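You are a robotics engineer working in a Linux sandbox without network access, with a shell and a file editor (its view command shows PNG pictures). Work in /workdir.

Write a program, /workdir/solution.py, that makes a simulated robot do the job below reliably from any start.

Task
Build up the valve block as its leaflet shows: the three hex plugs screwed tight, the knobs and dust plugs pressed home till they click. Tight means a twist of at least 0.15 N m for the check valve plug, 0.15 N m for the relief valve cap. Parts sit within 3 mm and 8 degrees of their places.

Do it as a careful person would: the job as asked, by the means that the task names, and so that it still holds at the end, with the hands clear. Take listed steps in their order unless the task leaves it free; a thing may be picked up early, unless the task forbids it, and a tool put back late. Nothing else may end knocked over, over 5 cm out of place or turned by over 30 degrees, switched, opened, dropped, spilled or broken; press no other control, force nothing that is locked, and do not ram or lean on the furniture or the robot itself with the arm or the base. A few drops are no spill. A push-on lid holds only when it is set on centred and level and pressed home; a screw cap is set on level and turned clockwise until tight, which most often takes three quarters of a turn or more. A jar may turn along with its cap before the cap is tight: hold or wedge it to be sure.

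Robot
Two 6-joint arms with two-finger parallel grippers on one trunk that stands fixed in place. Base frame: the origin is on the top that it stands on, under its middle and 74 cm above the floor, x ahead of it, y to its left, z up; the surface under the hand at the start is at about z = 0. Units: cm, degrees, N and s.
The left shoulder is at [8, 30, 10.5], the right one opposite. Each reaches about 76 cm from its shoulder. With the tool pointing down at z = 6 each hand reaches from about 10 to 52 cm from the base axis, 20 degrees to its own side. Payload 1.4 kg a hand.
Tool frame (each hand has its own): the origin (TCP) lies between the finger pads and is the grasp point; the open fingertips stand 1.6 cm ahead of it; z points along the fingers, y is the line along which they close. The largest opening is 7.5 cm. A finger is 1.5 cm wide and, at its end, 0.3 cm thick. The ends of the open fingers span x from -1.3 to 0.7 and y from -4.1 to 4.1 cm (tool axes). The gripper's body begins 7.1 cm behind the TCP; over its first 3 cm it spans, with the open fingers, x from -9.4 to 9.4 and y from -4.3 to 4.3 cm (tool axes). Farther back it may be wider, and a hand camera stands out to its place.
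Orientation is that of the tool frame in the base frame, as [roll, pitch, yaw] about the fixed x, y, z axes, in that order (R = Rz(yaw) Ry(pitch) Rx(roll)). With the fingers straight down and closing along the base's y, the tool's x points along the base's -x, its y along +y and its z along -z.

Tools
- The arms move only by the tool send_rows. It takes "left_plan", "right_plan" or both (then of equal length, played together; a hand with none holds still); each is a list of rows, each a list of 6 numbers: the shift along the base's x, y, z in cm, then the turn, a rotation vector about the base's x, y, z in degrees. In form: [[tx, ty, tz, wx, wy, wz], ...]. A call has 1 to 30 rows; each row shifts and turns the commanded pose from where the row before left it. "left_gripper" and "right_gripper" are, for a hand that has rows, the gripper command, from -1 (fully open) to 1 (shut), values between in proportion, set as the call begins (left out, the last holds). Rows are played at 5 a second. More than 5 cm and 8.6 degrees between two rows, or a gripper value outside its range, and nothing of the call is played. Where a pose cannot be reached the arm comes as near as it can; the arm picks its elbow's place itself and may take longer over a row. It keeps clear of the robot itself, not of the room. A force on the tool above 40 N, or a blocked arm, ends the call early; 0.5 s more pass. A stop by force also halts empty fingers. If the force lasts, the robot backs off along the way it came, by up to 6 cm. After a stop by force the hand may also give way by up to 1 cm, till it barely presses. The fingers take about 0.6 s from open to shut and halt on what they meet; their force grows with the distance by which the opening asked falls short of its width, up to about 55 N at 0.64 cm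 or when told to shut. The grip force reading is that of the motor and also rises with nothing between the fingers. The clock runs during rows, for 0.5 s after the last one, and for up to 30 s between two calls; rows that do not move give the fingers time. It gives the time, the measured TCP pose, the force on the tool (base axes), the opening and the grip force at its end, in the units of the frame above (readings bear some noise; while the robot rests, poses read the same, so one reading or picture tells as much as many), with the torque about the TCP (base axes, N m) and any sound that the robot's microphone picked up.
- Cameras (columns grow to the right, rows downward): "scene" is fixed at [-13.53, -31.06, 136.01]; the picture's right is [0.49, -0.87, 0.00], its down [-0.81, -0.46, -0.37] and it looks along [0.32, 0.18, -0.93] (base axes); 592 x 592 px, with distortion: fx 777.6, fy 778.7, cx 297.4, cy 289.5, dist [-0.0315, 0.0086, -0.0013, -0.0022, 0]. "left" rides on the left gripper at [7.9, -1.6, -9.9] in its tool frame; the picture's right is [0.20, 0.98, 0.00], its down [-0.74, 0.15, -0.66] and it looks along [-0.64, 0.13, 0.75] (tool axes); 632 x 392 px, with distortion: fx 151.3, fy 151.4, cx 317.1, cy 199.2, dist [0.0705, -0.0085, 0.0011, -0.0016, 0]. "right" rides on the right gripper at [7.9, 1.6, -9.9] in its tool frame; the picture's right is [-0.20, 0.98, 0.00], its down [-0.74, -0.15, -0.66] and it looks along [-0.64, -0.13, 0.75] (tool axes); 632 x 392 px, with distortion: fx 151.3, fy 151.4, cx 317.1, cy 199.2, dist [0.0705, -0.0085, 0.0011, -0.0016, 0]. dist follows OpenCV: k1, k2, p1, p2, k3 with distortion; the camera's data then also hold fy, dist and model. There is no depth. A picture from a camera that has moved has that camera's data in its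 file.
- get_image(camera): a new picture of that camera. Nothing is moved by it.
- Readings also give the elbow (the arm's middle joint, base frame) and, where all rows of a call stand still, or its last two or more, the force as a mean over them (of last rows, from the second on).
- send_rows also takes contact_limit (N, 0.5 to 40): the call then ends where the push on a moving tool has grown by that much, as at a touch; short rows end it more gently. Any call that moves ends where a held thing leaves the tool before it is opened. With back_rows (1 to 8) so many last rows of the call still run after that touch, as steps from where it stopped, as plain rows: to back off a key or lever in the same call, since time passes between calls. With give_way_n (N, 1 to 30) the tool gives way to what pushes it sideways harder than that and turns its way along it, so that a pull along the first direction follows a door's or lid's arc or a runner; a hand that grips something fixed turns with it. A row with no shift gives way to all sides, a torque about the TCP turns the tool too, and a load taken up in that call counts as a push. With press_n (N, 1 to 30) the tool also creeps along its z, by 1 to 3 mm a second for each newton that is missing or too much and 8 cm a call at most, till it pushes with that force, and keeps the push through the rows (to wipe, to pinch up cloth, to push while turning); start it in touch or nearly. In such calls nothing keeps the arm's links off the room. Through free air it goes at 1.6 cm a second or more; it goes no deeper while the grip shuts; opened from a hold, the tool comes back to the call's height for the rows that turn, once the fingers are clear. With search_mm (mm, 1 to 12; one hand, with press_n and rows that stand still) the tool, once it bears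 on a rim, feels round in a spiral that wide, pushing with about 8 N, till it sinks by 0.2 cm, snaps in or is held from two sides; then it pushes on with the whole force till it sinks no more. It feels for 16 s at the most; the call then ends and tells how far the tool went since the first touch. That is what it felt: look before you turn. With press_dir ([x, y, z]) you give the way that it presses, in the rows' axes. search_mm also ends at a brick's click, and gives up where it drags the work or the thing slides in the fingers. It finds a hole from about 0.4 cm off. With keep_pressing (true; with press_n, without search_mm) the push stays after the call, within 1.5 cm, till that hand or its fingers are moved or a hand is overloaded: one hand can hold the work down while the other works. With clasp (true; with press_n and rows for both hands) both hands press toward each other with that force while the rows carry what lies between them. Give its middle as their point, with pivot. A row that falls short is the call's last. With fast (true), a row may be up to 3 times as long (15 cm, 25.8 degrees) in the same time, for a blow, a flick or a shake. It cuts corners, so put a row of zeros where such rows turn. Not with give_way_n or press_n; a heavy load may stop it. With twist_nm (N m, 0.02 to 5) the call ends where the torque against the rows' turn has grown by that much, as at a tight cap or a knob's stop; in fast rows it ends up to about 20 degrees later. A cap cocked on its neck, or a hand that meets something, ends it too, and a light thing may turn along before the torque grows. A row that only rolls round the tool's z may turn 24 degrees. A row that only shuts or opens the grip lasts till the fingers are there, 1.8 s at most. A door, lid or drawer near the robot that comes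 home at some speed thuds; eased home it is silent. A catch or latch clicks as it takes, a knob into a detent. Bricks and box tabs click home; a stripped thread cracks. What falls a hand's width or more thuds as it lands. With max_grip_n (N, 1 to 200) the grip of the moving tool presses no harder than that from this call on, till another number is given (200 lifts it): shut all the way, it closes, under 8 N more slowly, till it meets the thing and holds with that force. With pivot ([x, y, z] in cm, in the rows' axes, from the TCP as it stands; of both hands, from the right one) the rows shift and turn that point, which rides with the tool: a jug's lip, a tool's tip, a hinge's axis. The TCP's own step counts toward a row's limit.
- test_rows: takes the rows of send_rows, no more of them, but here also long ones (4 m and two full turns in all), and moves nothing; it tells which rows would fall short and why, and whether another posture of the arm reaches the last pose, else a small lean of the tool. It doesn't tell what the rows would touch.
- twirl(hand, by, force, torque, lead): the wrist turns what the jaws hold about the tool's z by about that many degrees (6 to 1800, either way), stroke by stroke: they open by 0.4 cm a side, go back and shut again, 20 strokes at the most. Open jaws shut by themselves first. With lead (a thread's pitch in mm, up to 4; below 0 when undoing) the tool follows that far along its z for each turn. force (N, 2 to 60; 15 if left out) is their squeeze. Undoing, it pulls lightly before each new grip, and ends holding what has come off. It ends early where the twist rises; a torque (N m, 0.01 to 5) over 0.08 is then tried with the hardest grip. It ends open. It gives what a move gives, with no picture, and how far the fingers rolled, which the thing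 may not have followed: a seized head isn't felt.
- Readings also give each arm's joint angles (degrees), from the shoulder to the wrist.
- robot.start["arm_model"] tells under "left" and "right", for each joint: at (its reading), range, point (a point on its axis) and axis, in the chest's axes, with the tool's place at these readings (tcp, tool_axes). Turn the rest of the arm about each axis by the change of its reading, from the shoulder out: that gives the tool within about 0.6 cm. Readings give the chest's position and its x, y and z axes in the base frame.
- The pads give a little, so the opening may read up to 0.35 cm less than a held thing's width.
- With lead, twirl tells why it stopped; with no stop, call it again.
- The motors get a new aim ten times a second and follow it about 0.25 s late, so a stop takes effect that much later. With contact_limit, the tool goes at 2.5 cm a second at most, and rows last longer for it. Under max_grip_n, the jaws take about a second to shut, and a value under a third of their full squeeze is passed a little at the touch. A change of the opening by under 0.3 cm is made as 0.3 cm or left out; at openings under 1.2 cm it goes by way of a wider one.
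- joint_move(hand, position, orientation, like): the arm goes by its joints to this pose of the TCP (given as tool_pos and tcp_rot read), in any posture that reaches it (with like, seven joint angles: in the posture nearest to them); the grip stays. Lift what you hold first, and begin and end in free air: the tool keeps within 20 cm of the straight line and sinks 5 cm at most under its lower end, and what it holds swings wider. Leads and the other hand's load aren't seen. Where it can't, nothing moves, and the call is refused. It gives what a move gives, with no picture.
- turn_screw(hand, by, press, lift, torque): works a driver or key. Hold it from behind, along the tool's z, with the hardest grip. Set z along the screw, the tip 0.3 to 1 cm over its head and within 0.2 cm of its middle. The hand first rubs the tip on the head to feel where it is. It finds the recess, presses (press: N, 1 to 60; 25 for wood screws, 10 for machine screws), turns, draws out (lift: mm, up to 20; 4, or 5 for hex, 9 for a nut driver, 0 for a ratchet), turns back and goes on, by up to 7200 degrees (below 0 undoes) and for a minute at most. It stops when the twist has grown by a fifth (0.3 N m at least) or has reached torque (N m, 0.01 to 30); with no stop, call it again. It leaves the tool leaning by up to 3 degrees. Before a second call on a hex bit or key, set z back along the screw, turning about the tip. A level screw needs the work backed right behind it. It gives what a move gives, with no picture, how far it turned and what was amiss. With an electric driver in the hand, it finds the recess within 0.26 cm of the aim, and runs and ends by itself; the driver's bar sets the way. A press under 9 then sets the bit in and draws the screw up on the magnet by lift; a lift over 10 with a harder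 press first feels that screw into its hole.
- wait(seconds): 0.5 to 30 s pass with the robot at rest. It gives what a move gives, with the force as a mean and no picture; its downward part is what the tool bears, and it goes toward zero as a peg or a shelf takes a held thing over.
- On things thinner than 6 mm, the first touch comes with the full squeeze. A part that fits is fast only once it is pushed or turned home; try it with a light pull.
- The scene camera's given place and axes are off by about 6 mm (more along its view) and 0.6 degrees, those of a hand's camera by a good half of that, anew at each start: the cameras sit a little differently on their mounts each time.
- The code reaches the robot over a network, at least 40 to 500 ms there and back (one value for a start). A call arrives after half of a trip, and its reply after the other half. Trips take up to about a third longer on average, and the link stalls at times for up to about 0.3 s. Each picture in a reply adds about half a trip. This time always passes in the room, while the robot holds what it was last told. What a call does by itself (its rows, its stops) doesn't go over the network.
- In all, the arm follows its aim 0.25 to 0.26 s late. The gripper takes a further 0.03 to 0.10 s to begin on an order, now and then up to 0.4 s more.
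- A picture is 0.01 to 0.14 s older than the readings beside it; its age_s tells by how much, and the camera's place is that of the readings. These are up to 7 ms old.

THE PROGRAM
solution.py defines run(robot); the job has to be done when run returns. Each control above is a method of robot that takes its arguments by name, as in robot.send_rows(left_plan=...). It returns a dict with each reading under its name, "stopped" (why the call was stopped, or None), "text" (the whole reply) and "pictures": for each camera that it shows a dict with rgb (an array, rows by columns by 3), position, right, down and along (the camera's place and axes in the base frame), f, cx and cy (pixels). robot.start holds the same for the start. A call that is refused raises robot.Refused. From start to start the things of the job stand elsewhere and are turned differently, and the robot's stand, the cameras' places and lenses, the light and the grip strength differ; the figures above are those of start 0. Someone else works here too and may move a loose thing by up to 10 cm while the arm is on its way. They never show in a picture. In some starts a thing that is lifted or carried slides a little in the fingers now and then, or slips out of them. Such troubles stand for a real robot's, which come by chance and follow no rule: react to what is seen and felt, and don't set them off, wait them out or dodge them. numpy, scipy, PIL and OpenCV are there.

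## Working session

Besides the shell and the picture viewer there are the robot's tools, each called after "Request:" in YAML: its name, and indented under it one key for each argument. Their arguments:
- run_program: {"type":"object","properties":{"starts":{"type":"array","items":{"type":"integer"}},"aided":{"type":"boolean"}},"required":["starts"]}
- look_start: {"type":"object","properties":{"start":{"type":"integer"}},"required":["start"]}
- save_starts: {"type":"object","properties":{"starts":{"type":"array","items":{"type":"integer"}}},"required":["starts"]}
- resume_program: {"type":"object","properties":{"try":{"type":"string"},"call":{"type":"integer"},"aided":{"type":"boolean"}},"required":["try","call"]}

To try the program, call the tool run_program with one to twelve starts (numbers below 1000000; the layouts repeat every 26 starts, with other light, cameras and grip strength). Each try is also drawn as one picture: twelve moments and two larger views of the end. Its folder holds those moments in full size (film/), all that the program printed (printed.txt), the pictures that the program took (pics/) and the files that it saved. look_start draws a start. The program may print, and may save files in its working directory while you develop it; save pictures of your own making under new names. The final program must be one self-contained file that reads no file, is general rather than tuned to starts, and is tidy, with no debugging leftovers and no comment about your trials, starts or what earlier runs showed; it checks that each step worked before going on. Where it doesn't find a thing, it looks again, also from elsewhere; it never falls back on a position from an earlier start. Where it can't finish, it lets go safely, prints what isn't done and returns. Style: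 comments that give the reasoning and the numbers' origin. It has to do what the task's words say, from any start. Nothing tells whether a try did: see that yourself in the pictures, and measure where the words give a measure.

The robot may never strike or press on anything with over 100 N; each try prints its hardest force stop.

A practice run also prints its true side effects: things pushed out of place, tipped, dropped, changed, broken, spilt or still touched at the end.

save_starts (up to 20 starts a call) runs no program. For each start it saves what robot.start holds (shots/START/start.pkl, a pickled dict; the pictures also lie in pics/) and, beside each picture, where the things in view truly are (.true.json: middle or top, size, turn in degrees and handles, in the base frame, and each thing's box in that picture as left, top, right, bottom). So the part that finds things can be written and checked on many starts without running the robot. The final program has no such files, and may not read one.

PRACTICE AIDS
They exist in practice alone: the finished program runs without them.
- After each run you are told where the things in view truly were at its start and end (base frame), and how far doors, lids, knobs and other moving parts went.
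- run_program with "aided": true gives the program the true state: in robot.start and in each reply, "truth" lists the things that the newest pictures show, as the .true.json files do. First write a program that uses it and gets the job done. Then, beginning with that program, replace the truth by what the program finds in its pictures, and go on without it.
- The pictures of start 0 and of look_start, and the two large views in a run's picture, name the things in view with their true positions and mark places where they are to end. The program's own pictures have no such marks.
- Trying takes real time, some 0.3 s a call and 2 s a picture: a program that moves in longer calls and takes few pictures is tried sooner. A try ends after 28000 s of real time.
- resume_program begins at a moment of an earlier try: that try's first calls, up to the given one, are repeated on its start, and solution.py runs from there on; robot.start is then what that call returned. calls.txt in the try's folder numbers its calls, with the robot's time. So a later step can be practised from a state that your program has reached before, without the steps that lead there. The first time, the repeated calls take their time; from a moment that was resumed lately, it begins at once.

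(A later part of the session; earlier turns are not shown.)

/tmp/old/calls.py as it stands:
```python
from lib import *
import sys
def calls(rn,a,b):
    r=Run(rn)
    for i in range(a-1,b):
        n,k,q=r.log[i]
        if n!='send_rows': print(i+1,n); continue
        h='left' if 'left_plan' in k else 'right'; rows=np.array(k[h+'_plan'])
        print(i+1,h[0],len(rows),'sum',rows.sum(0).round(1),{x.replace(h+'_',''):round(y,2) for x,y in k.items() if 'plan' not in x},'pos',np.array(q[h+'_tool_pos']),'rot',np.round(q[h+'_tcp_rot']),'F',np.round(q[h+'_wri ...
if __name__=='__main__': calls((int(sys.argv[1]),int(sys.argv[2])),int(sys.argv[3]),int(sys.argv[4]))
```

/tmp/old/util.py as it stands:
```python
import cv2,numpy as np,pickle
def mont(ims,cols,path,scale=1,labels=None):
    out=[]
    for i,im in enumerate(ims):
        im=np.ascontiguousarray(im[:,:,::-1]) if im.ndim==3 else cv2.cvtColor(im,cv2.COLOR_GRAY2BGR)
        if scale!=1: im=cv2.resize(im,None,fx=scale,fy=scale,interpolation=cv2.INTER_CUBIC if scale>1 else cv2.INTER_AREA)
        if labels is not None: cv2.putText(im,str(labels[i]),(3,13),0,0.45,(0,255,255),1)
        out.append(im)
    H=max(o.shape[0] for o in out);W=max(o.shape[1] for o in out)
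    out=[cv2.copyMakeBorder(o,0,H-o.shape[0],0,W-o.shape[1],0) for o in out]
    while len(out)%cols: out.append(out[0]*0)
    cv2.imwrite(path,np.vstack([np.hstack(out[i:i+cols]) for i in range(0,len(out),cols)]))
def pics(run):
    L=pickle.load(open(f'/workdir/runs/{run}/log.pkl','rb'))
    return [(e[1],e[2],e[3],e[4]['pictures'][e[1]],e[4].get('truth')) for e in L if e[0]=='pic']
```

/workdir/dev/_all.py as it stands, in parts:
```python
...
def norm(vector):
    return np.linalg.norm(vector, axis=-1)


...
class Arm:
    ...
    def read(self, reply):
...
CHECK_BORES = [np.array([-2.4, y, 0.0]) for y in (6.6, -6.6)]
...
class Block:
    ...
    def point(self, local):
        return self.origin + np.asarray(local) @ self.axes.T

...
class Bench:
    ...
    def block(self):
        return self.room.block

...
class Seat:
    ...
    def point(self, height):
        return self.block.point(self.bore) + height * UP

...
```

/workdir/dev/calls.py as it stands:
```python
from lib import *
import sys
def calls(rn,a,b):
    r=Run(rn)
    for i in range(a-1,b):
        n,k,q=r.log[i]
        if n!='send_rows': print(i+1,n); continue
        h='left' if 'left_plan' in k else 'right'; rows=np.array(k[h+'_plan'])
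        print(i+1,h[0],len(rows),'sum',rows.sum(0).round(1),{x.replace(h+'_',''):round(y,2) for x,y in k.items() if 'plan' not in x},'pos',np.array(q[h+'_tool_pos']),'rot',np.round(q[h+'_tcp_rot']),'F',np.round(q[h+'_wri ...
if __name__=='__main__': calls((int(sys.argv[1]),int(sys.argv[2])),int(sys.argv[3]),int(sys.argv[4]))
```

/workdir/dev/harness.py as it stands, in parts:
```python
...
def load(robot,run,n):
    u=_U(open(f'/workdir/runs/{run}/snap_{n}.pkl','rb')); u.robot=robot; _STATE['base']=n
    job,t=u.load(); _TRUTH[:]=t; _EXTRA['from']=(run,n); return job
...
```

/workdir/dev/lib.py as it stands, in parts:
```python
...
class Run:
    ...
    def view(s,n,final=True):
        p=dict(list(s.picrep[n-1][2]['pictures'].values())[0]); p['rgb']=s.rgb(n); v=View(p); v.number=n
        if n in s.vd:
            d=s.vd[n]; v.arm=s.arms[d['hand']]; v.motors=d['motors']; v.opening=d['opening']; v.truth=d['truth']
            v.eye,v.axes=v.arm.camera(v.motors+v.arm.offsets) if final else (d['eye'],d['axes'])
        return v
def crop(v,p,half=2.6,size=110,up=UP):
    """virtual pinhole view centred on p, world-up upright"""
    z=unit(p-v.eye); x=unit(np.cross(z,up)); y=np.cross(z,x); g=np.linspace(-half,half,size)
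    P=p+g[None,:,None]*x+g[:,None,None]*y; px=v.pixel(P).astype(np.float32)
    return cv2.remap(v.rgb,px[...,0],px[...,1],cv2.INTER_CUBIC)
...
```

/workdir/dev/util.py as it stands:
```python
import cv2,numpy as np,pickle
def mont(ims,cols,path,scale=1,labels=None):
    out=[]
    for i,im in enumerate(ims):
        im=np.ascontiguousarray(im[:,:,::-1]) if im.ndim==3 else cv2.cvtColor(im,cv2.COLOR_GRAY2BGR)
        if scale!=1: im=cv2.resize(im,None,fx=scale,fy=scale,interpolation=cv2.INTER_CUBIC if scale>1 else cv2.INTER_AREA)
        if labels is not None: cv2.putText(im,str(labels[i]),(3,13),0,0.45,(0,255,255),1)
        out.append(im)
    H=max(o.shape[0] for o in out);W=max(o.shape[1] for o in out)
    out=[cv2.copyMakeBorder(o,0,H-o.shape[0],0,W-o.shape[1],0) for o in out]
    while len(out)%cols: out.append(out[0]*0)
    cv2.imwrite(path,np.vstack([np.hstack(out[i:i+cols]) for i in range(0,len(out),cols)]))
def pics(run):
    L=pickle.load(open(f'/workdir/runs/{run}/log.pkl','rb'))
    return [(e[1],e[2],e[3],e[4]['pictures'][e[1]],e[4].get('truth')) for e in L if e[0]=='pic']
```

```bash
cd /workdir && cat src/40_parts.py | head -220; cat dev/lib.py
```

```text
# ---------------------------------------------------------------------------------------------
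# The parts, and how they show in a picture
# ---------------------------------------------------------------------------------------------


def arc(radius, centre, low, high, steps=9):
    """Rings (height, radius) of a ball's zone between two latitudes."""
    angle = np.radians(np.linspace(low, high, steps))
    return list(zip(centre + radius * np.sin(angle), radius * np.cos(angle)))


def stack(*drums):
    """Cylinders (top, radius) that stand on each other."""
    feet = [0] + [top for top, _ in drums]
    return [[(foot, radius), (top, radius)] for foot, (top, radius) in zip(feet, drums)]


def coil(radius, length):
    return dict(pieces=stack((length, radius)), rests=(0, 90), reversible=True, waist=length / 2,
                hole=[(0, radius - 0.2), (length, radius - 0.2)], faint=0.35)


def torus(radius):
    cord = arc(0.28, 0.28, -90, 90, 5)
    return dict(pieces=[[(z, radius - 0.3 + r) for z, r in cord]], rests=(0,), reversible=True,
                hole=[(z, radius - 0.3 - r) for z, r in cord], waist=0.28, width=0.5, faint=0.3,
                least=0.28, squeeze=14)


class Kind:
    """A kind of part. All are round: convex pieces, each given by rings (height, radius).

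    Heights count from the part's lower end as it is built in. rests are the tilts of its axis
    at which it can lie on a level surface. The pads take it at its waist; while it stands, the
    fingertips go down to its hem, if it has one, as what is below that goes into the block.
    faint is the share of its silhouette that may fail to show its colour. From the match least
    it counts as seen where it is expected, and from sure anywhere: shadows and marks match by
    up to 0.4, and so does polished steel.
    """

    def __init__(self, name, colour, count, pieces, rests, waist, hem=None, hole=(),
                 reversible=False, faint=0.5, least=0.1, sure=0.42, squeeze=30, width=None):
        self.name, self.colour, self.count = name, colour, count
        self.pieces = [np.array(piece, float) for piece in pieces]
        self.rings = np.vstack(self.pieces)
        self.hole = np.array(hole, float)
        self.length, self.radius = self.rings.max(0)
        self.rests, self.reversible = rests, reversible
        self.faint, self.least, self.sure = faint, least, sure
        self.waist, self.hem, self.squeeze = waist, hem, squeeze
        self.width = width or 2 * max(np.interp(waist, *piece.T, left=0, right=0)
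                                      for piece in self.pieces)

    def depth(self, axis):
        """How far the part reaches below its middle when its axis points that way."""
        rise = np.asarray(axis)[..., 2:]
        return ((self.length / 2 - self.rings[:, 0]) * rise
                + self.rings[:, 1] * np.sqrt(np.maximum(1 - rise ** 2, 0))).max(-1)

    def resting_axes(self):
        axes = []
        for tilt in np.radians(self.rests):
            count = 1 if np.sin(tilt) < 0.01 else 12
            around = circle(count)[:6 if self.reversible else None]
            axes += list(np.sin(tilt) * around + np.cos(tilt) * UP)
        return axes


BALL = Kind("steel ball", "steel", 2, [arc(0.95, 0.95, -90, 90)], (0,), 0.95, faint=0.35, sure=0.3)
POPPET = Kind("relief poppet", "yellow", 1, [[(0, 0.55), (0.6, 1.15), (1.8, 1.15)]],
              (0, 46, 90, 180), 1.2, 0.95)
CHECK_SPRING = Kind("check spring", "yellow", 2, hem=1.3, **coil(0.9, 2.0))
RELIEF_SPRING = Kind("relief spring", "red", 1, hem=1.5, **coil(1.1, 2.7))
CHECK_RING = Kind("check valve o-ring", "rubber", 2, **torus(1.65))
RELIEF_RING = Kind("relief valve o-ring", "green", 1, **torus(1.85))
CHECK_PLUG = Kind("check valve plug", "steel", 2, stack((1.3, 0.95), (1.5, 1.8), (2.7, 1.45)),
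                  (0, 55, 109, 180), 2.1, 1.75, faint=0.4)
RELIEF_CAP = Kind("relief valve cap", "yellow", 1, stack((1.3, 1.15), (1.5, 2.0), (3.2, 1.65)),
                  (0, 55, 103, 180), 2.4, 1.95)
RETURN_SPRING = Kind("return spring", "blue", 2, hem=1.15, **coil(0.7, 2.2))
SPOOL = Kind("valve spool", "steel", 2,
             stack((1.1, 0.78), (1.7, 0.45), (2.6, 0.78), (3.2, 0.45), (4.2, 0.78), (4.8, 0.45),
                   (6.55, 0.78), (7.7, 0.36)), (90,), 5.5, 4.6, faint=0.3, least=0.06, sure=0.1)
KNOB = Kind("spool knob", "black", 2, [arc(1.4, 1.1, -52, 90)], (0,), 1.1, squeeze=50)
DUST_PLUGS = {
    colour: Kind(f"{colour} dust plug", colour, 1, stack((1.0, 0.72), (1.2, 1.2), (2.3, 0.84)),
                 (0, 64, 108, 180), 1.8, 1.45, squeeze=40)
    for colour in PORTS}
KINDS = [BALL, POPPET, CHECK_SPRING, RELIEF_SPRING, CHECK_RING, RELIEF_RING, CHECK_PLUG, RELIEF_CAP,
         RETURN_SPRING, SPOOL, KNOB, *DUST_PLUGS.values()]
RINGS = (CHECK_RING, RELIEF_RING)
SCREWED = (RELIEF_CAP, CHECK_PLUG)
CLICKED = (KNOB, *DUST_PLUGS.values())


def across(axis):
    """Two unit vectors square to an axis and to each other."""
    first = unit(np.cross(axis, [1.0, 0, 0] if abs(axis[0]) < 0.8 else [0, 1.0, 0]))
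    return np.array([first, np.cross(axis, first)])


def tilt_of(axis):
    return np.degrees(np.arccos(np.clip(np.asarray(axis)[..., 2], -1, 1)))


class Part:
    """A part by its middle and its axis, in the base frame or, while held, in the tool frame."""

    ROUND = circle(20)[:, :2]

    def __init__(self, kind, centre, axis=UP):
        self.kind = kind
        self.centre, self.axis = np.array(centre, float), unit(np.array(axis, float))
        # What the pictures said of it: the views, its score in them and the share of a full one.
        self.views, self.gain, self.match = [], 0.0, 0.0
        self.doubtful = False  # another pose would fit them nearly as well
        self.perched = False  # in a hole or on a peg, which fixes its height and its axis

    @property
    def lodged(self):
        """Whether it is stuck in the mouth of its bore, where it leans by an unknown angle."""
        return self.perched and self.kind not in (SPOOL, KNOB, *RINGS)

    @property
    def seen(self):
        return self.match > self.kind.least

    def at(self, height):
        """The point of its axis at that height above its lower end."""
        return self.centre + (np.asarray(height)[..., None] - self.kind.length / 2) * self.axis

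    @property
    def foot(self):
        """The height of its lowest point."""
        return self.centre[2] - self.kind.depth(self.axis)

    def points(self, rings):
        spokes = self.ROUND @ across(self.axis)
        return self.at(rings[:, 0])[:, None] + rings[:, 1, None, None] * spokes

    def posed(self, origin, axes):
        return Part(self.kind, origin + axes @ self.centre, axes @ self.axis)

    def seen_from(self, origin, axes):
        return self.posed(-axes.T @ origin, axes.T)

    def tip(self, axis):
        """Turns it about its waist."""
        self.centre = self.at(self.kind.waist) + (self.kind.length / 2 - self.kind.waist) * axis
        self.axis = axis

    def clashes(self, other):
        """Whether two parts would take up the same room, beyond the errors of their places."""
        reach = sum(min(part.kind.radius, part.kind.length / 2) for part in (self, other))
        return norm(self.centre - other.centre) < max(1.2, reach - 0.6)

    def rods(self):
        return [(self.at((piece[0, 0] + piece[-1, 0]) / 2), self.axis, piece[:, 1].max(),
                 (piece[-1, 0] - piece[0, 0]) / 2) for piece in self.kind.pieces]

    def balls(self):
        radius = min(self.kind.radius, self.kind.length / 2)
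        heights = np.linspace(radius, self.kind.length - radius, 2 + int(self.kind.length / 2))
        centres = self.at(heights)
        if self.kind in RINGS:
            centres = self.points(np.array([[radius, self.kind.radius - radius]]))[0, ::2]
        return np.c_[centres, np.full(len(centres), radius)]


def grown(image, size):
    return cv2.dilate(image, cv2.getStructuringElement(cv2.MORPH_ELLIPSE, (size, size)))


def log_colours(rgb):
    """Red over green, green over blue, and brightness, as logarithms."""
    red, green, blue = cv2.split(np.log(cv2.GaussianBlur(np.float32(rgb), (0, 0), 0.6) + 6))
    return cv2.merge([red - green, green - blue, green])


def surroundings(image):
    """The median over some 50 pixels of an image with values from 0 to 5.6."""
    coarse = cv2.resize(image * 45, None, fx=0.25, fy=0.25, interpolation=cv2.INTER_AREA)
    median = cv2.medianBlur(np.clip(coarse + 0.5, 0, 255).astype(np.uint8), 13)
    return cv2.resize(median.astype(np.float32), image.shape[::-1]) / 45


def colour_map(view, colour):
    """How surely each pixel has that colour, from 0 to 1.

    Hues count from the bench's brown in the same camera, which takes out the colour cast.
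    Against that brown, wood is 0.1 yellower and anything grey has 0.45 less of both ratios.
    """
    if "maps" not in view.cache:
        warm, sunny, light = cv2.split(log_colours(view.rgb) - np.float32([*view.arm.tint, 0]))

        def trimmed(hue, excess):
            """A blurred edge lies where a channel's excess, not its ratio, is down to half."""
            excess = np.maximum(excess, 0) * np.exp(light)
            return grown(hue, 5) * ramp(excess / (grown(excess, 5) + 1), 0.2, 0.6)

        yellow = trimmed(ramp(sunny - 0.8 * warm, 0.25, 0.55) * ramp(warm, -0.35, -0.2),
                         0.9 - np.exp(-sunny))
        maps = dict(red=trimmed(ramp(warm, 0.2, 0.5), np.exp(warm) - 1.05),
                    blue=trimmed(ramp(-sunny, 0.4, 0.65), np.exp(-sunny) - 1),
                    green=trimmed(np.minimum(ramp(-warm, 0.1, 0.35), ramp(sunny, -0.05, 0.1))
                                  * (1 - yellow), 1 - np.exp(warm)), yellow=yellow)
        # The fringe of a blue or green part passes through grey.
        plain = 1 - grown(np.maximum(maps["blue"], maps["green"]), 7)
        pale = -warm - sunny
        sheen = np.clip(surroundings(pale + 2) - 2, -0.05, 0.14)
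        grey = ramp(pale - 0.8 * sheen, 0.06, 0.28) * plain
        lighter = light - surroundings(light)
        dark = ramp(-lighter, 0.3, 0.8) * plain * ramp(pale, -0.3, -0.05)
        groove = cv2.morphologyEx(light, cv2.MORPH_BLACKHAT, np.ones((9, 9), np.uint8))
        maps.update(black=np.maximum(grey * (1 - ramp(lighter, 0.1, 0.5)), dark),
                    rubber=np.maximum(ramp(groove, 0.15, 0.5) * plain * ramp(pale, -0.3, -0.1), dark),
                    steel=grey * ramp(lighter, -0.8, -0.4),
                    pale=ramp(pale, 0.08, 0.25), wood=ramp(sunny, -0.02, 0.12))
        view.cache["maps"] = {name: np.uint8(255 * values) for name, values in maps.items()}
    return view.cache["maps"][colour] / np.float32(255)
import glob,sys
_src=''.join(open(f).read()+'\n\n' for f in sorted(glob.glob('/workdir/src/*.py')))
open('/workdir/dev/_all.py','w').write(_src)
from _all import *
from util import mont,pics
import pickle
np.set_printoptions(linewidth=200,suppress=True,precision=2)
def start(s): return pickle.load(open(f'/workdir/shots/{s%26}/start.pkl','rb'))
def rpy(a): return Rotation.from_euler('xyz',a,degrees=True).as_matrix()
import os
class Run:
    def __init__(s,name):
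        if isinstance(name,tuple): name=f'{name[0]:03d}_start{name[1]}'
        s.name=name; s.dir=f'/workdir/runs/{name}'; s.__dict__.update(pickle.load(open(s.dir+'/log.pkl','rb')))
        s.files=[f for f in sorted(os.listdir(s.dir+'/pics'),key=lambda f:int(f.split('_')[0])) if f.endswith('.png') and not f.startswith('000_')]
        s.picrep=[e for e in s.log if e[0]=='get_image']; s.files=s.files[len(s.files)-len(s.picrep):]
        e=s.extra
        while 'from' in e:
            d=pickle.load(open(f"/workdir/runs/{e['from'][0]}/log.pkl",'rb')); s.start=d['start']; e=d['extra']
        s.arms={h:Arm(s,h) for h in('left','right')}
        for h,t in s.extra.get('tint',{}).items(): s.arms[h].tint=t
        if 'offsets' in s.extra:
            for h,a in s.arms.items(): a.offsets=s.extra['offsets'][h]; a.mount=s.extra['mount'][h]; a.shift=s.extra.get('shift',{}).get(h,np.zeros(3))
            s.block=Block(*s.extra['block'])
        s.vd={v['number']:v for v in s.views}
    def rgb(s,n): return np.ascontiguousarray(cv2.imread(s.dir+'/pics/'+s.files[n-1])[:,:,::-1])
    def view(s,n,final=True):
        p=dict(list(s.picrep[n-1][2]['pictures'].values())[0]); p['rgb']=s.rgb(n); v=View(p); v.number=n
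        if n in s.vd:
            d=s.vd[n]; v.arm=s.arms[d['hand']]; v.motors=d['motors']; v.opening=d['opening']; v.truth=d['truth']
            v.eye,v.axes=v.arm.camera(v.motors+v.arm.offsets) if final else (d['eye'],d['axes'])
        return v
def crop(v,p,half=2.6,size=110,up=UP):
    """virtual pinhole view centred on p, world-up upright"""
    z=unit(p-v.eye); x=unit(np.cross(z,up)); y=np.cross(z,x); g=np.linspace(-half,half,size)
    P=p+g[None,:,None]*x+g[:,None,None]*y; px=v.pixel(P).astype(np.float32)
    return cv2.remap(v.rgb,px[...,0],px[...,1],cv2.INTER_CUBIC)
def things(r):
    T=[]
    for d in r.views:
        for t in (d['truth'] or []):
            if not any(t['name']==u['name'] and norm(np.array(t['centre'])-u['centre'])<1 for u in T): T.append(t)
    return T
def bench(r):
    """Bench with the run's final calibration and all views furnished"""
    b=Bench.__new__(Bench); b.arms=list(r.arms.values()); b.room=Room(b.arms); b.room.block=r.block; b.views=[]; b.able=b.arms
    for n,d in r.vd.items():
        last=[e for e in r.log[:d['call']] if 'left_tool_pos' in e[2]]
        for a in b.arms:
            if last: a.read(last[-1][2])
        b.views.append(b.furnish(r.view(n)))
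    for a in b.arms: a.tint=bench_tint([v for v in b.views if v.arm is a],r.block)
    return b
RUNS=[(9,4),(9,12)]+[(10,s) for s in (26,34,41,43,45,50)]
class _NoRobot:
    def test_rows(s,**k): return {'text':'ok'}
def snapshot(run,n,cls=None):
    import _all
    class U(pickle.Unpickler):
        def persistent_load(s,p):
            if p[0]=='robot': return _NoRobot()
            if p[0]=='kind': return next(k for k in KINDS if k.name==p[1])
            return getattr(_all,p[1])
    job,t=U(open(f'/workdir/runs/{run}/snap_{n}.pkl','rb')).load()
    return job,t
def show(patch,part,size=150):
    """picture+overlay | colour | edges"""
    im=patch.cut(patch.view.rgb).astype(np.float32); im=np.clip(im*min(150/np.median(im),2.0),0,255); e=patch.clues(part.kind)/patch.step**2
    z=lambda a:cv2.resize(np.clip(a,0,255).astype(np.uint8),(size,size),interpolation=cv2.INTER_CUBIC)
    d=cv2.resize(patch.drawing(part),(size,size),interpolation=cv2.INTER_LINEAR); ed=cv2.Canny((d*100).astype(np.uint8),60,100)>0
    a=z(im); o=a.copy(); o[ed]=(0,255,0)
    c=z(np.dstack([(e[...,0]+part.kind.faint)*255]*2+[(e[...,0]+part.kind.faint)*255*patch.known])); g=z(np.dstack([np.hypot(e[...,1],e[...,2])*255]*3))
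    return [a,o,c,g]
_B={}
def scene(rn):
    if rn not in _B:
        r=Run(rn); b=bench(r); V=[v for v in b.views if v.opening>7 and v.eye[2]>14]; find_furniture(b.room,V); _B[rn]=(r,b,V,Finder(b.room))
    return _B[rn]
Grip.__new__.__defaults__=(0,0,0,0)
```

```bash
cd /workdir/dev && export OMP_NUM_THREADS=1 && python calls.py 38 278 436 486; python - <<'E'
from lib import *
r=Run((38,278))
print(r.block.origin, r.block.point(CHECK_BORES))
ims=[]
for n in (76,77,80,81,82,83):
    v=r.view(n,False)
    p=r.block.point(CHECK_BORES)[np.argmax(r.block.point(CHECK_BORES)[:,1])]
    if n==80: p=np.array([12.3,15.96,3.6])
    ims.append(crop(v,p+[0,0,1],4.5,330))
    print(n,[(t['name'],np.round(t['centre'],2).tolist(),t.get('turn'),t.get('tilt')) for t in (v.truth or []) if 'check valve' in t['name']])
mont(ims,3,'../v/a.png',1,[76,77,80,81,82,83])
E
```

```text
436 l 4 sum [-0.5  0.1 -0.9  0.8  0.4 -1. ] {'gripper': -0.12} pos [11.89 15.31  5.25] rot [-178.    2.  131.] F [ 0. -1.  1.] w 4.2  
437 get_image
438 l 5 sum [ 0.2  0.2 -1.6  1.3 -0.9  1.1] {} pos [11.89 15.27  3.73] rot [-179.    2.  131.] F [0. 0. 2.] w 4.2  
439 l 7 sum [0. 0. 0. 0. 0. 0.] {'gripper': 1.0, 'max_grip_n': 30} pos [11.91 15.21  3.71] rot [-179.    2.  131.] F [-0. -0.  4.] w 3.01  
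440 l 7 sum [-0.1 -0.6  3.5 -2.5  0.2 -1.3] {} pos [11.83 15.26  6.08] rot [-179.    2.  131.] F [ 1.  0. -3.] w 3.01  
441 get_image
442 l 8 sum [11.9 -9.2  5.3  1.5  0.6  2.1] {} pos [23.58  5.73 11.81] rot [-179.    2.  131.] F [-3.  4. -1.] w 3.01  
443 l 5 sum [-0.1  0.2 -0.8 -0.5 -1.3 -1.5] {} pos [23.5   5.79 11.03] rot [-179.    2.  131.] F [ 1. -2. -0.] w 3.01  
444 get_image
445 l 3 sum [ 0.2  0.2 -0.4 -0.1 -0.1  0.3] {} pos [23.54  5.95 10.55] rot [-179.    2.  130.] F [ 1. -2.  0.] w 3.01  
446 l 4 sum [-0.5 -0.4 -0.3 -0.   0.1  0.3] {} pos [23.39  5.74 10.3 ] rot [-179.    2.  131.] F [ 2. -2.  0.] w 3.01  
447 l 4 sum [ 0.3  0.4 -0.   1.6  0.1  0.1] {} pos [23.53  5.93 10.26] rot [-179.    2.  131.] F [-0. -0. -2.] w 3.01  
448 l 6 sum [-0.  -0.1 -2.3 -0.5  1.5 -0.4] {} pos [23.3   6.17  9.74] rot [-179.    1.  131.] F [ 1. -2. 11.] w 3.01  
449 l 4 sum [ 0.5 -0.3  2.6 -0.1 -0.9  0. ] {} pos [23.63  5.66 10.47] rot [-179.    2.  131.] F [-2.  2. -2.] w 3.01  
450 l 4 sum [-0.2  0.2 -0.3 -0.6 -1.2 -0.4] {} pos [23.66  5.72 10.3 ] rot [-179.    2.  131.] F [ 1. -2. -0.] w 3.01  
451 l 6 sum [-0.2 -0.1 -2.4  1.1  1.6 -0.1] {} pos [23.43  5.86  9.85] rot [-179.    2.  130.] F [ 2. -1. 11.] w 3.01  
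452 l 4 sum [-0.1  0.   3.6 -2.1 -1.6  0. ] {} pos [23.4   6.   10.53] rot [-179.    1.  130.] F [ 1.  0. -2.] w 3.01  
453 l 4 sum [-0.2  0.2 -1.2  0.5  0.4  0.6] {} pos [23.31  6.18 10.11] rot [-179.    1.  130.] F [ 2. -2. -0.] w 3.01  
454 l 4 sum [ 0.4 -0.5  0.9 -1.2 -0.9  0. ] {} pos [23.38  6.05 10.27] rot [-179.    2.  131.] F [-1. -1. -2.] w 3.01  
455 l 6 sum [-0.3  0.4 -3.2  2.6  1.9  0. ] {} pos [23.1   6.22  9.51] rot [-179.    1.  130.] F [ 1. -1.  9.] w 3.01  
456 l 4 sum [ 0.8  0.1  2.6  0.1 -0.8 -0.1] {} pos [23.66  6.05 10.68] rot [-179.    2.  131.] F [-2.  2. -3.] w 3.01  
457 l 4 sum [-0.4 -0.  -0.1 -1.4 -1.1  0.1] {} pos [23.7   6.01 10.3 ] rot [-179.    2.  130.] F [ 1. -2. -1.] w 3.01  
458 l 4 sum [-0.2 -0.3 -0.1  0.1  1.6 -0. ] {} pos [23.56  5.98 10.28] rot [-179.    2.  130.] F [-0.  1. -2.] w 3.01  
459 l 4 sum [ 0.5 -0.1 -0.1 -0.  -1.4  0.1] {} pos [23.66  5.98 10.29] rot [-179.    2.  131.] F [-1.  1. -2.] w 3.01  
460 l 6 sum [-0.3  0.4 -2.3  1.7  1.1 -0. ] {} pos [23.67  5.92  9.84] rot [-179.    2.  130.] F [ 1. -3. 10.] w 3.01  
461 l 4 sum [-0.4 -0.6  3.8 -2.2 -1.6  0.1] {} pos [23.49  5.8  10.78] rot [-179.    2.  130.] F [ 0.  2. -2.] w 3.01  
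462 l 4 sum [-0.1  0.1 -1.8  1.3  0.9  0. ] {} pos [23.47  5.72 10.38] rot [-179.    2.  131.] F [ 1. -1. -0.] w 3.01  
463 l 4 sum [-0.2  0.2  0.5 -0.3  1.6  0. ] {} pos [23.37  5.8  10.39] rot [-179.    2.  131.] F [-0.  1. -1.] w 3.01  
464 l 7 sum [ 0.1 -0.1 -2.6  1.4 -0.9 -0.8] {} pos [23.17  6.04  9.62] rot [-179.    1.  130.] F [ 1. -1. 10.] w 3.01  
465 l 4 sum [ 0.8 -0.3  2.7 -1.2  0.7  0.5] {} pos [23.74  5.68 10.71] rot [-179.    2.  131.] F [-3.  2. -2.] w 3.01  
466 l 4 sum [-0.2  0.2 -0.7 -0.5 -0.4  0. ] {} pos [23.73  5.67 10.13] rot [-179.    2.  131.] F [ 1. -2.  0.] w 3.01  
467 l 4 sum [ 0.4 -0.3  0.3  0.  -1.7  0.2] {} pos [23.79  5.59 10.1 ] rot [-179.    2.  131.] F [-1. -1. -0.] w 3.01  
468 l 4 sum [-0.2  0.2  0.7 -0.5  1.5 -0.2] {} pos [23.72  5.72 10.29] rot [-179.    2.  131.] F [-2.  1. -2.] w 3.01  
469 l 4 sum [ 0.  -0.3 -0.5 -0.1 -0.8  0.2] {} pos [23.77  5.55 10.27] rot [-179.    2.  131.] F [ 0.  0. -0.] w 3.01  
470 l 6 sum [-0.4  0.4 -2.3  2.3  0.7 -1.4] {} pos [23.71  5.45  9.99] rot [-179.    2.  130.] F [ 2. -2. 12.] w 3.01  
471 l 4 sum [-0.7  1.1  3.  -0.9 -0.6  1.9] {} pos [23.21  6.29 10.67] rot [-179.    2.  131.] F [ 1. -3. -0.] w 3.01  
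472 l 4 sum [ 0.4 -0.4 -1.5  0.9  0.6 -1.3] {} pos [23.24  6.22 10.37] rot [-179.    2.  130.] F [-1.  0.  1.] w 3.01  
473 l 7 sum [-0.2 -0.2 -1.5 -0.4  0.5  1.3] {} pos [23.2   6.19  9.61] rot [-179.    2.  130.] F [ 1. -2. 10.] w 3.01  
474 l 4 sum [ 1.2 -0.2  2.6 -0.1 -1.  -0.6] {} pos [23.97  5.81 10.58] rot [-179.    2.  130.] F [-2.  1. -2.] w 3.01  
475 l 4 sum [-0.5  0.  -0.  -2.2  0.  -0.1] {} pos [23.82  5.85 10.33] rot [-179.    2.  131.] F [ 1. -3.  0.] w 3.01  
476 l 6 sum [-0.1  0.  -2.7  2.3  0.9 -0.6] {} pos [23.71  5.93  9.81] rot [-179.    2.  130.] F [ 1. -2. 12.] w 3.01  
477 l 4 sum [-0.7 -0.5  3.9 -2.6 -1.8  0.8] {} pos [23.15  5.81 10.91] rot [-179.    2.  131.] F [ 1.  1. -3.] w 3.01  
478 l 4 sum [ 0.1  0.5 -2.5  2.6  1.8 -0.8] {} pos [23.27  5.93 10.12] rot [-179.    2.  130.] F [-1.  0. -0.] w 3.01  
479 l 6 sum [-0.1 -0.1 -0.8 -1.1 -0.8  1.3] {} pos [23.02  6.33  9.36] rot [-179.    2.  130.] F [ 1. -2.  4.] w 3.01  
480 l 4 sum [0. 0. 0. 0. 0. 0.] {'gripper': 0.01} pos [23.28  6.    9.3 ] rot [-179.    2.  130.] F [0. 1. 1.] w 3.71  
481 l 6 sum [ 0.2 -0.1  4.4 -1.8 -1.6 -0.8] {'max_grip_n': 200} pos [23.32  6.04 12.13] rot [-179.    3.  130.] F [-1.  0. -2.] w 3.71  
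482 l 19 sum [ 0.2  0.1 -1.8 -1.   6.6 88.2] {'gripper': -0.12} pos [23.53  5.89 11.24] rot [-178.   -1. -142.] F [ 2. -3.  2.] w 4.2  
483 get_image
484 l 5 sum [ 0.2  0.5 -2.9  2.3  0.2 -1.1] {} pos [23.52  6.01 10.87] rot [-176.   -1. -142.] F [-1.  2. 14.] w 4.2  
485 l 5 sum [-0.4 -0.4  0.  -0.   0.  -0. ] {} pos [23.38  5.88 10.84] rot [-176.   -1. -143.] F [ 1.  3. 15.] w 4.2  
486 l 4 sum [0. 0. 0. 0. 0. 0.] {'gripper': -0.28} pos [23.4   5.94 11.01] rot [-176.   -2. -143.] F [-0. -0.  0.] w 4.79  
[26.15 -0.22  6.5 ] [[23.73  6.37  6.5 ]
 [23.76 -6.83  6.5 ]]
76 [('check valve o-ring', [23.5, 6.3, 6.3], None, 6), ('check valve o-ring', [23.6, -6.7, 6.3], None, 3), ('check valve plug', [12.4, 15.8, 1.4], None, 0), ('check valve plug', [38.3, -12.8, 1.4], None, 0)]
77 [('check valve o-ring', [23.5, 6.3, 6.3], None, 6), ('check valve o-ring', [23.6, -6.7, 6.3], None, 3), ('check valve plug', [12.4, 15.8, 1.4], None, 0), ('check valve plug', [38.3, -12.8, 1.4], None, 0)]
80 [('check valve o-ring', [23.5, 6.3, 6.3], None, 6), ('check valve o-ring', [23.6, -6.7, 6.3], None, 3), ('check valve plug', [12.3, 15.8, 3.7], None, 0), ('check valve plug', [38.3, -12.8, 1.4], None, 0)]
81 [('check valve o-ring', [23.5, 6.3, 6.3], None, 6), ('check valve o-ring', [23.6, -6.7, 6.3], None, 3), ('check valve plug', [23.7, 6.2, 8.6], None, 0), ('check valve plug', [38.3, -12.8, 1.4], None, 0)]
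82 [('check valve o-ring', [23.6, 6.3, 6.3], None, 5), ('check valve o-ring', [23.6, -6.7, 6.3], None, 3), ('check valve plug', [25.6, 3.8, 7.8], None, 0), ('check valve plug', [38.3, -12.8, 1.4], None, 0)]
83 [('check valve o-ring', [23.6, 6.3, 6.3], None, 5), ('check valve o-ring', [23.6, -6.7, 6.3], None, 3), ('check valve plug', [25.6, 3.7, 7.8], None, 0), ('check valve plug', [38.3, -12.8, 1.4], None, 0)]
```

View /workdir/v/a.png

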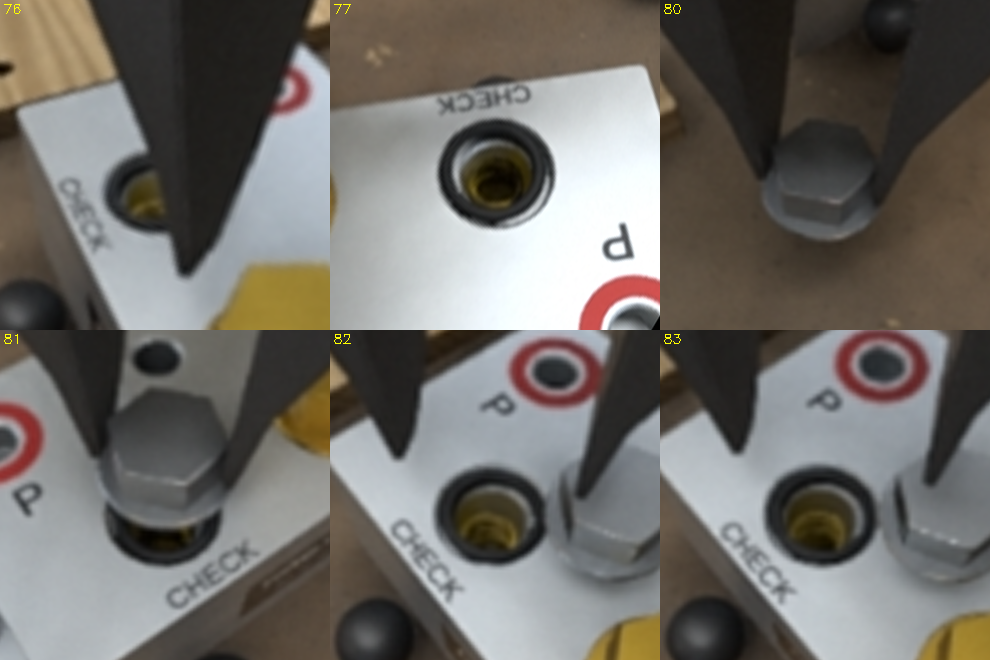

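```bash
cd /workdir/dev && export OMP_NUM_THREADS=1 && cat > hops.py <<'E'
from lib import *
import glob,re,sys
rows=[]
for d in sorted(glob.glob('/workdir/runs/03[5-9]_start*')+glob.glob('/workdir/runs/04*_start*')):
    if not os.path.exists(d+'/log.pkl'): continue
    L=open(d+'/notes.txt').read().splitlines()
    try: P=pickle.load(open(d+'/log.pkl','rb'))
    except Exception as e: continue
    vd={v['number']:v for v in P['views']}
    cur=None
    for l in L:
        m=re.match(r'\[\s*(\d+) p(\d+)[^\]]*\]\s+hover (\w+) \[(.*?) ([+-][\d.]+)\](.*)',l)
        if m: cur=dict(run=os.path.basename(d),call=int(m[1]),pic=int(m[2]),arm=m[3],kind=m[4],y=float(m[5]),h=[],rest=m[6]); rows.append(cur); cur['truth']=vd.get(cur['pic'],{}).get('truth') or []
        m=re.match(r'\[.*?\]\s+height (\S+)',l)
        if m and cur: cur['h'].append(float(m[1]))
        if ' lower ' in l: cur=None
import collections
for k in sorted({r['kind'] for r in rows}):
    R=[r for r in rows if r['kind']==k]
    print(k,len(R),sorted(collections.Counter(len(r['h']) for r in R).items()))
for r in rows:
    if ('plug' in r['kind'] and 'dust' not in r['kind']) or 'cap' in r['kind']:
        t=[t for t in r['truth'] if 'o-ring' in t['name'] and (('relief' in t['name'])==('relief' in r['kind']))]
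        own=[t for t in r['truth'] if t['name']==r['kind'] and t['centre'][2]>7.5]
        if own and t: t=min(t,key=lambda t:norm(np.array(t['centre'][:2])-own[0]['centre'][:2]))
        else: continue
        if len(r['h'])>1 or t.get('tilt',0)>3: print(r['run'],r['call'],r['arm'],r['kind'],'ring tilt',t.get('tilt'),t['centre'],'plug',own[0]['centre'],r['h'])
E
python hops.py
```

```text
blue dust plug 32 [(1, 25), (2, 3), (3, 4)]
check spring 76 [(1, 67), (2, 7), (6, 1), (12, 1)]
check valve o-ring 75 [(1, 74), (2, 1)]
check valve plug 74 [(1, 49), (2, 21), (3, 1), (8, 1), (9, 1), (11, 1)]
red dust plug 32 [(1, 28), (2, 4)]
relief poppet 40 [(1, 39), (2, 1)]
relief spring 38 [(1, 30), (2, 7), (6, 1)]
relief valve cap 38 [(1, 24), (2, 10), (3, 2), (12, 1), (13, 1)]
relief valve o-ring 38 [(1, 38)]
return spring 72 [(1, 66), (2, 5), (6, 1)]
spool knob 89 [(1, 55), (2, 18), (3, 3), (11, 1), (13, 11), (15, 1)]
steel ball 77 [(1, 76), (2, 1)]
valve spool 70 [(1, 62), (2, 7), (7, 1)]
035_start235 530 left check valve plug ring tilt 4 [23.7, 11.4, 6.3] plug [23.7, 11.2, 9.0] [-0.88]
035_start237 464 right check valve plug ring tilt 6 [23.6, 6.4, 6.3] plug [23.6, 6.4, 8.9] [-0.66, -0.8]
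035_start240 617 left check valve plug ring tilt 5 [23.7, -6.8, 6.3] plug [23.6, -6.8, 8.9] [-0.7, -0.79]
035_start241 493 left check valve plug ring tilt 2 [23.6, 11.4, 6.2] plug [23.5, 11.7, 9.0] [-0.13, -0.79]
035_start243 528 right check valve plug ring tilt 2 [23.7, -3.6, 6.2] plug [23.8, -3.3, 8.4] [-0.11, 0.08, -0.49, 0.03, -0.08, 0.01, -0.37, 0.03, -0.14, -0.0, -0.49]
035_start244 536 left check valve plug ring tilt 4 [23.6, -3.6, 6.3] plug [23.5, -3.7, 8.8] [-0.84, -0.92]
035_start244 662 right check valve plug ring tilt 5 [23.7, -16.7, 6.3] plug [23.7, -16.7, 8.7] [-0.21, -0.82]
035_start250 483 left check valve plug ring tilt 4 [23.6, 6.3, 6.3] plug [23.7, 6.4, 8.9] [-0.71]
035_start252 571 right check valve plug ring tilt 4 [23.7, -6.8, 6.3] plug [23.7, -6.6, 8.7] [-0.89]
036_start208 474 left check valve plug ring tilt 5 [23.5, 6.4, 6.3] plug [23.7, 6.5, 9.1] [-0.54, -0.86]
036_start213 770 left check valve plug ring tilt 6 [23.6, -6.7, 6.3] plug [23.5, -6.9, 8.7] [-0.6, -0.75]
036_start216 642 left check valve plug ring tilt 4 [23.5, -3.6, 6.3] plug [23.5, -3.8, 8.7] [-0.53, -0.98]
036_start220 475 left check valve plug ring tilt 4 [23.6, -3.5, 6.3] plug [23.7, -3.8, 8.9] [-0.83, -0.93]
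036_start220 590 right check valve plug ring tilt 4 [23.6, -16.8, 6.3] plug [23.7, -16.7, 9.0] [-0.53, -0.24, -1.0]
036_start222 607 right check valve plug ring tilt 7 [23.6, -6.6, 6.3] plug [23.7, -6.5, 8.8] [-0.68]
036_start223 582 left check valve plug ring tilt 6 [23.5, -3.7, 6.3] plug [23.8, -3.8, 8.7] [-0.88]
036_start270 576 left check valve plug ring tilt 3 [23.6, -3.7, 6.4] plug [23.6, -3.6, 9.0] [-0.78, -0.87]
037_start265 577 left check valve plug ring tilt 8 [23.5, 6.6, 6.4] plug [23.6, 6.4, 8.9] [-0.81]
037_start268 486 left check valve plug ring tilt 5 [23.6, -3.6, 6.3] plug [23.8, -3.8, 8.6] [-0.71, -0.78]
037_start268 595 right check valve plug ring tilt 6 [23.7, -16.7, 6.3] plug [24.0, -16.5, 8.8] [-0.83]
037_start279 452 left check valve plug ring tilt 2 [23.7, 6.4, 6.4] plug [23.5, 6.3, 8.8] [-0.35, -0.64]
037_start280 480 left check valve plug ring tilt 6 [23.7, -3.7, 6.3] plug [23.7, -3.8, 8.8] [-0.64, -0.74]
037_start281 489 right check valve plug ring tilt 3 [23.5, 1.4, 6.3] plug [23.7, 1.5, 8.4] [-0.88, -0.97]
037_start282 459 left check valve plug ring tilt 3 [23.6, -3.5, 6.3] plug [23.7, -3.6, 8.8] [-0.67, -0.71]
037_start284 653 right check valve plug ring tilt 6 [23.7, -11.8, 6.3] plug [23.8, -11.7, 8.9] [-0.81]
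037_start285 504 left check valve plug ring tilt 0 [23.6, 6.5, 6.2] plug [23.5, 6.6, 8.6] [-0.49, -0.77]
038_start27 651 right check valve plug ring tilt 5 [23.7, -1.8, 6.3] plug [23.7, -1.8, 9.0] [-0.81]
038_start273 460 right check valve plug ring tilt 5 [23.7, -13.5, 6.3] plug [23.5, -13.4, 8.8] [-0.75]
038_start274 558 left check valve plug ring tilt 4 [23.5, 6.5, 6.3] plug [23.8, 6.4, 9.1] [-0.59]
038_start278 444 left check valve plug ring tilt 6 [23.5, 6.3, 6.3] plug [23.7, 6.2, 8.6] [-0.27, -0.17, -0.49, -0.18, -0.38, -0.04, -0.4, -0.21, -0.65]
038_start288 474 left check valve plug ring tilt 4 [23.7, 1.3, 6.4] plug [23.7, 1.2, 8.6] [-0.73, -0.78]
038_start288 586 right check valve plug ring tilt 5 [23.5, -11.8, 6.3] plug [23.8, -11.9, 8.9] [-0.68]
038_start289 457 right check valve plug ring tilt 5 [23.7, 6.5, 6.3] plug [23.6, 6.5, 8.4] [-0.79, -0.91]
038_start303 622 right check valve plug ring tilt 1 [23.6, 6.4, 6.3] plug [23.6, 6.4, 7.9] [-0.56, -0.73]
```

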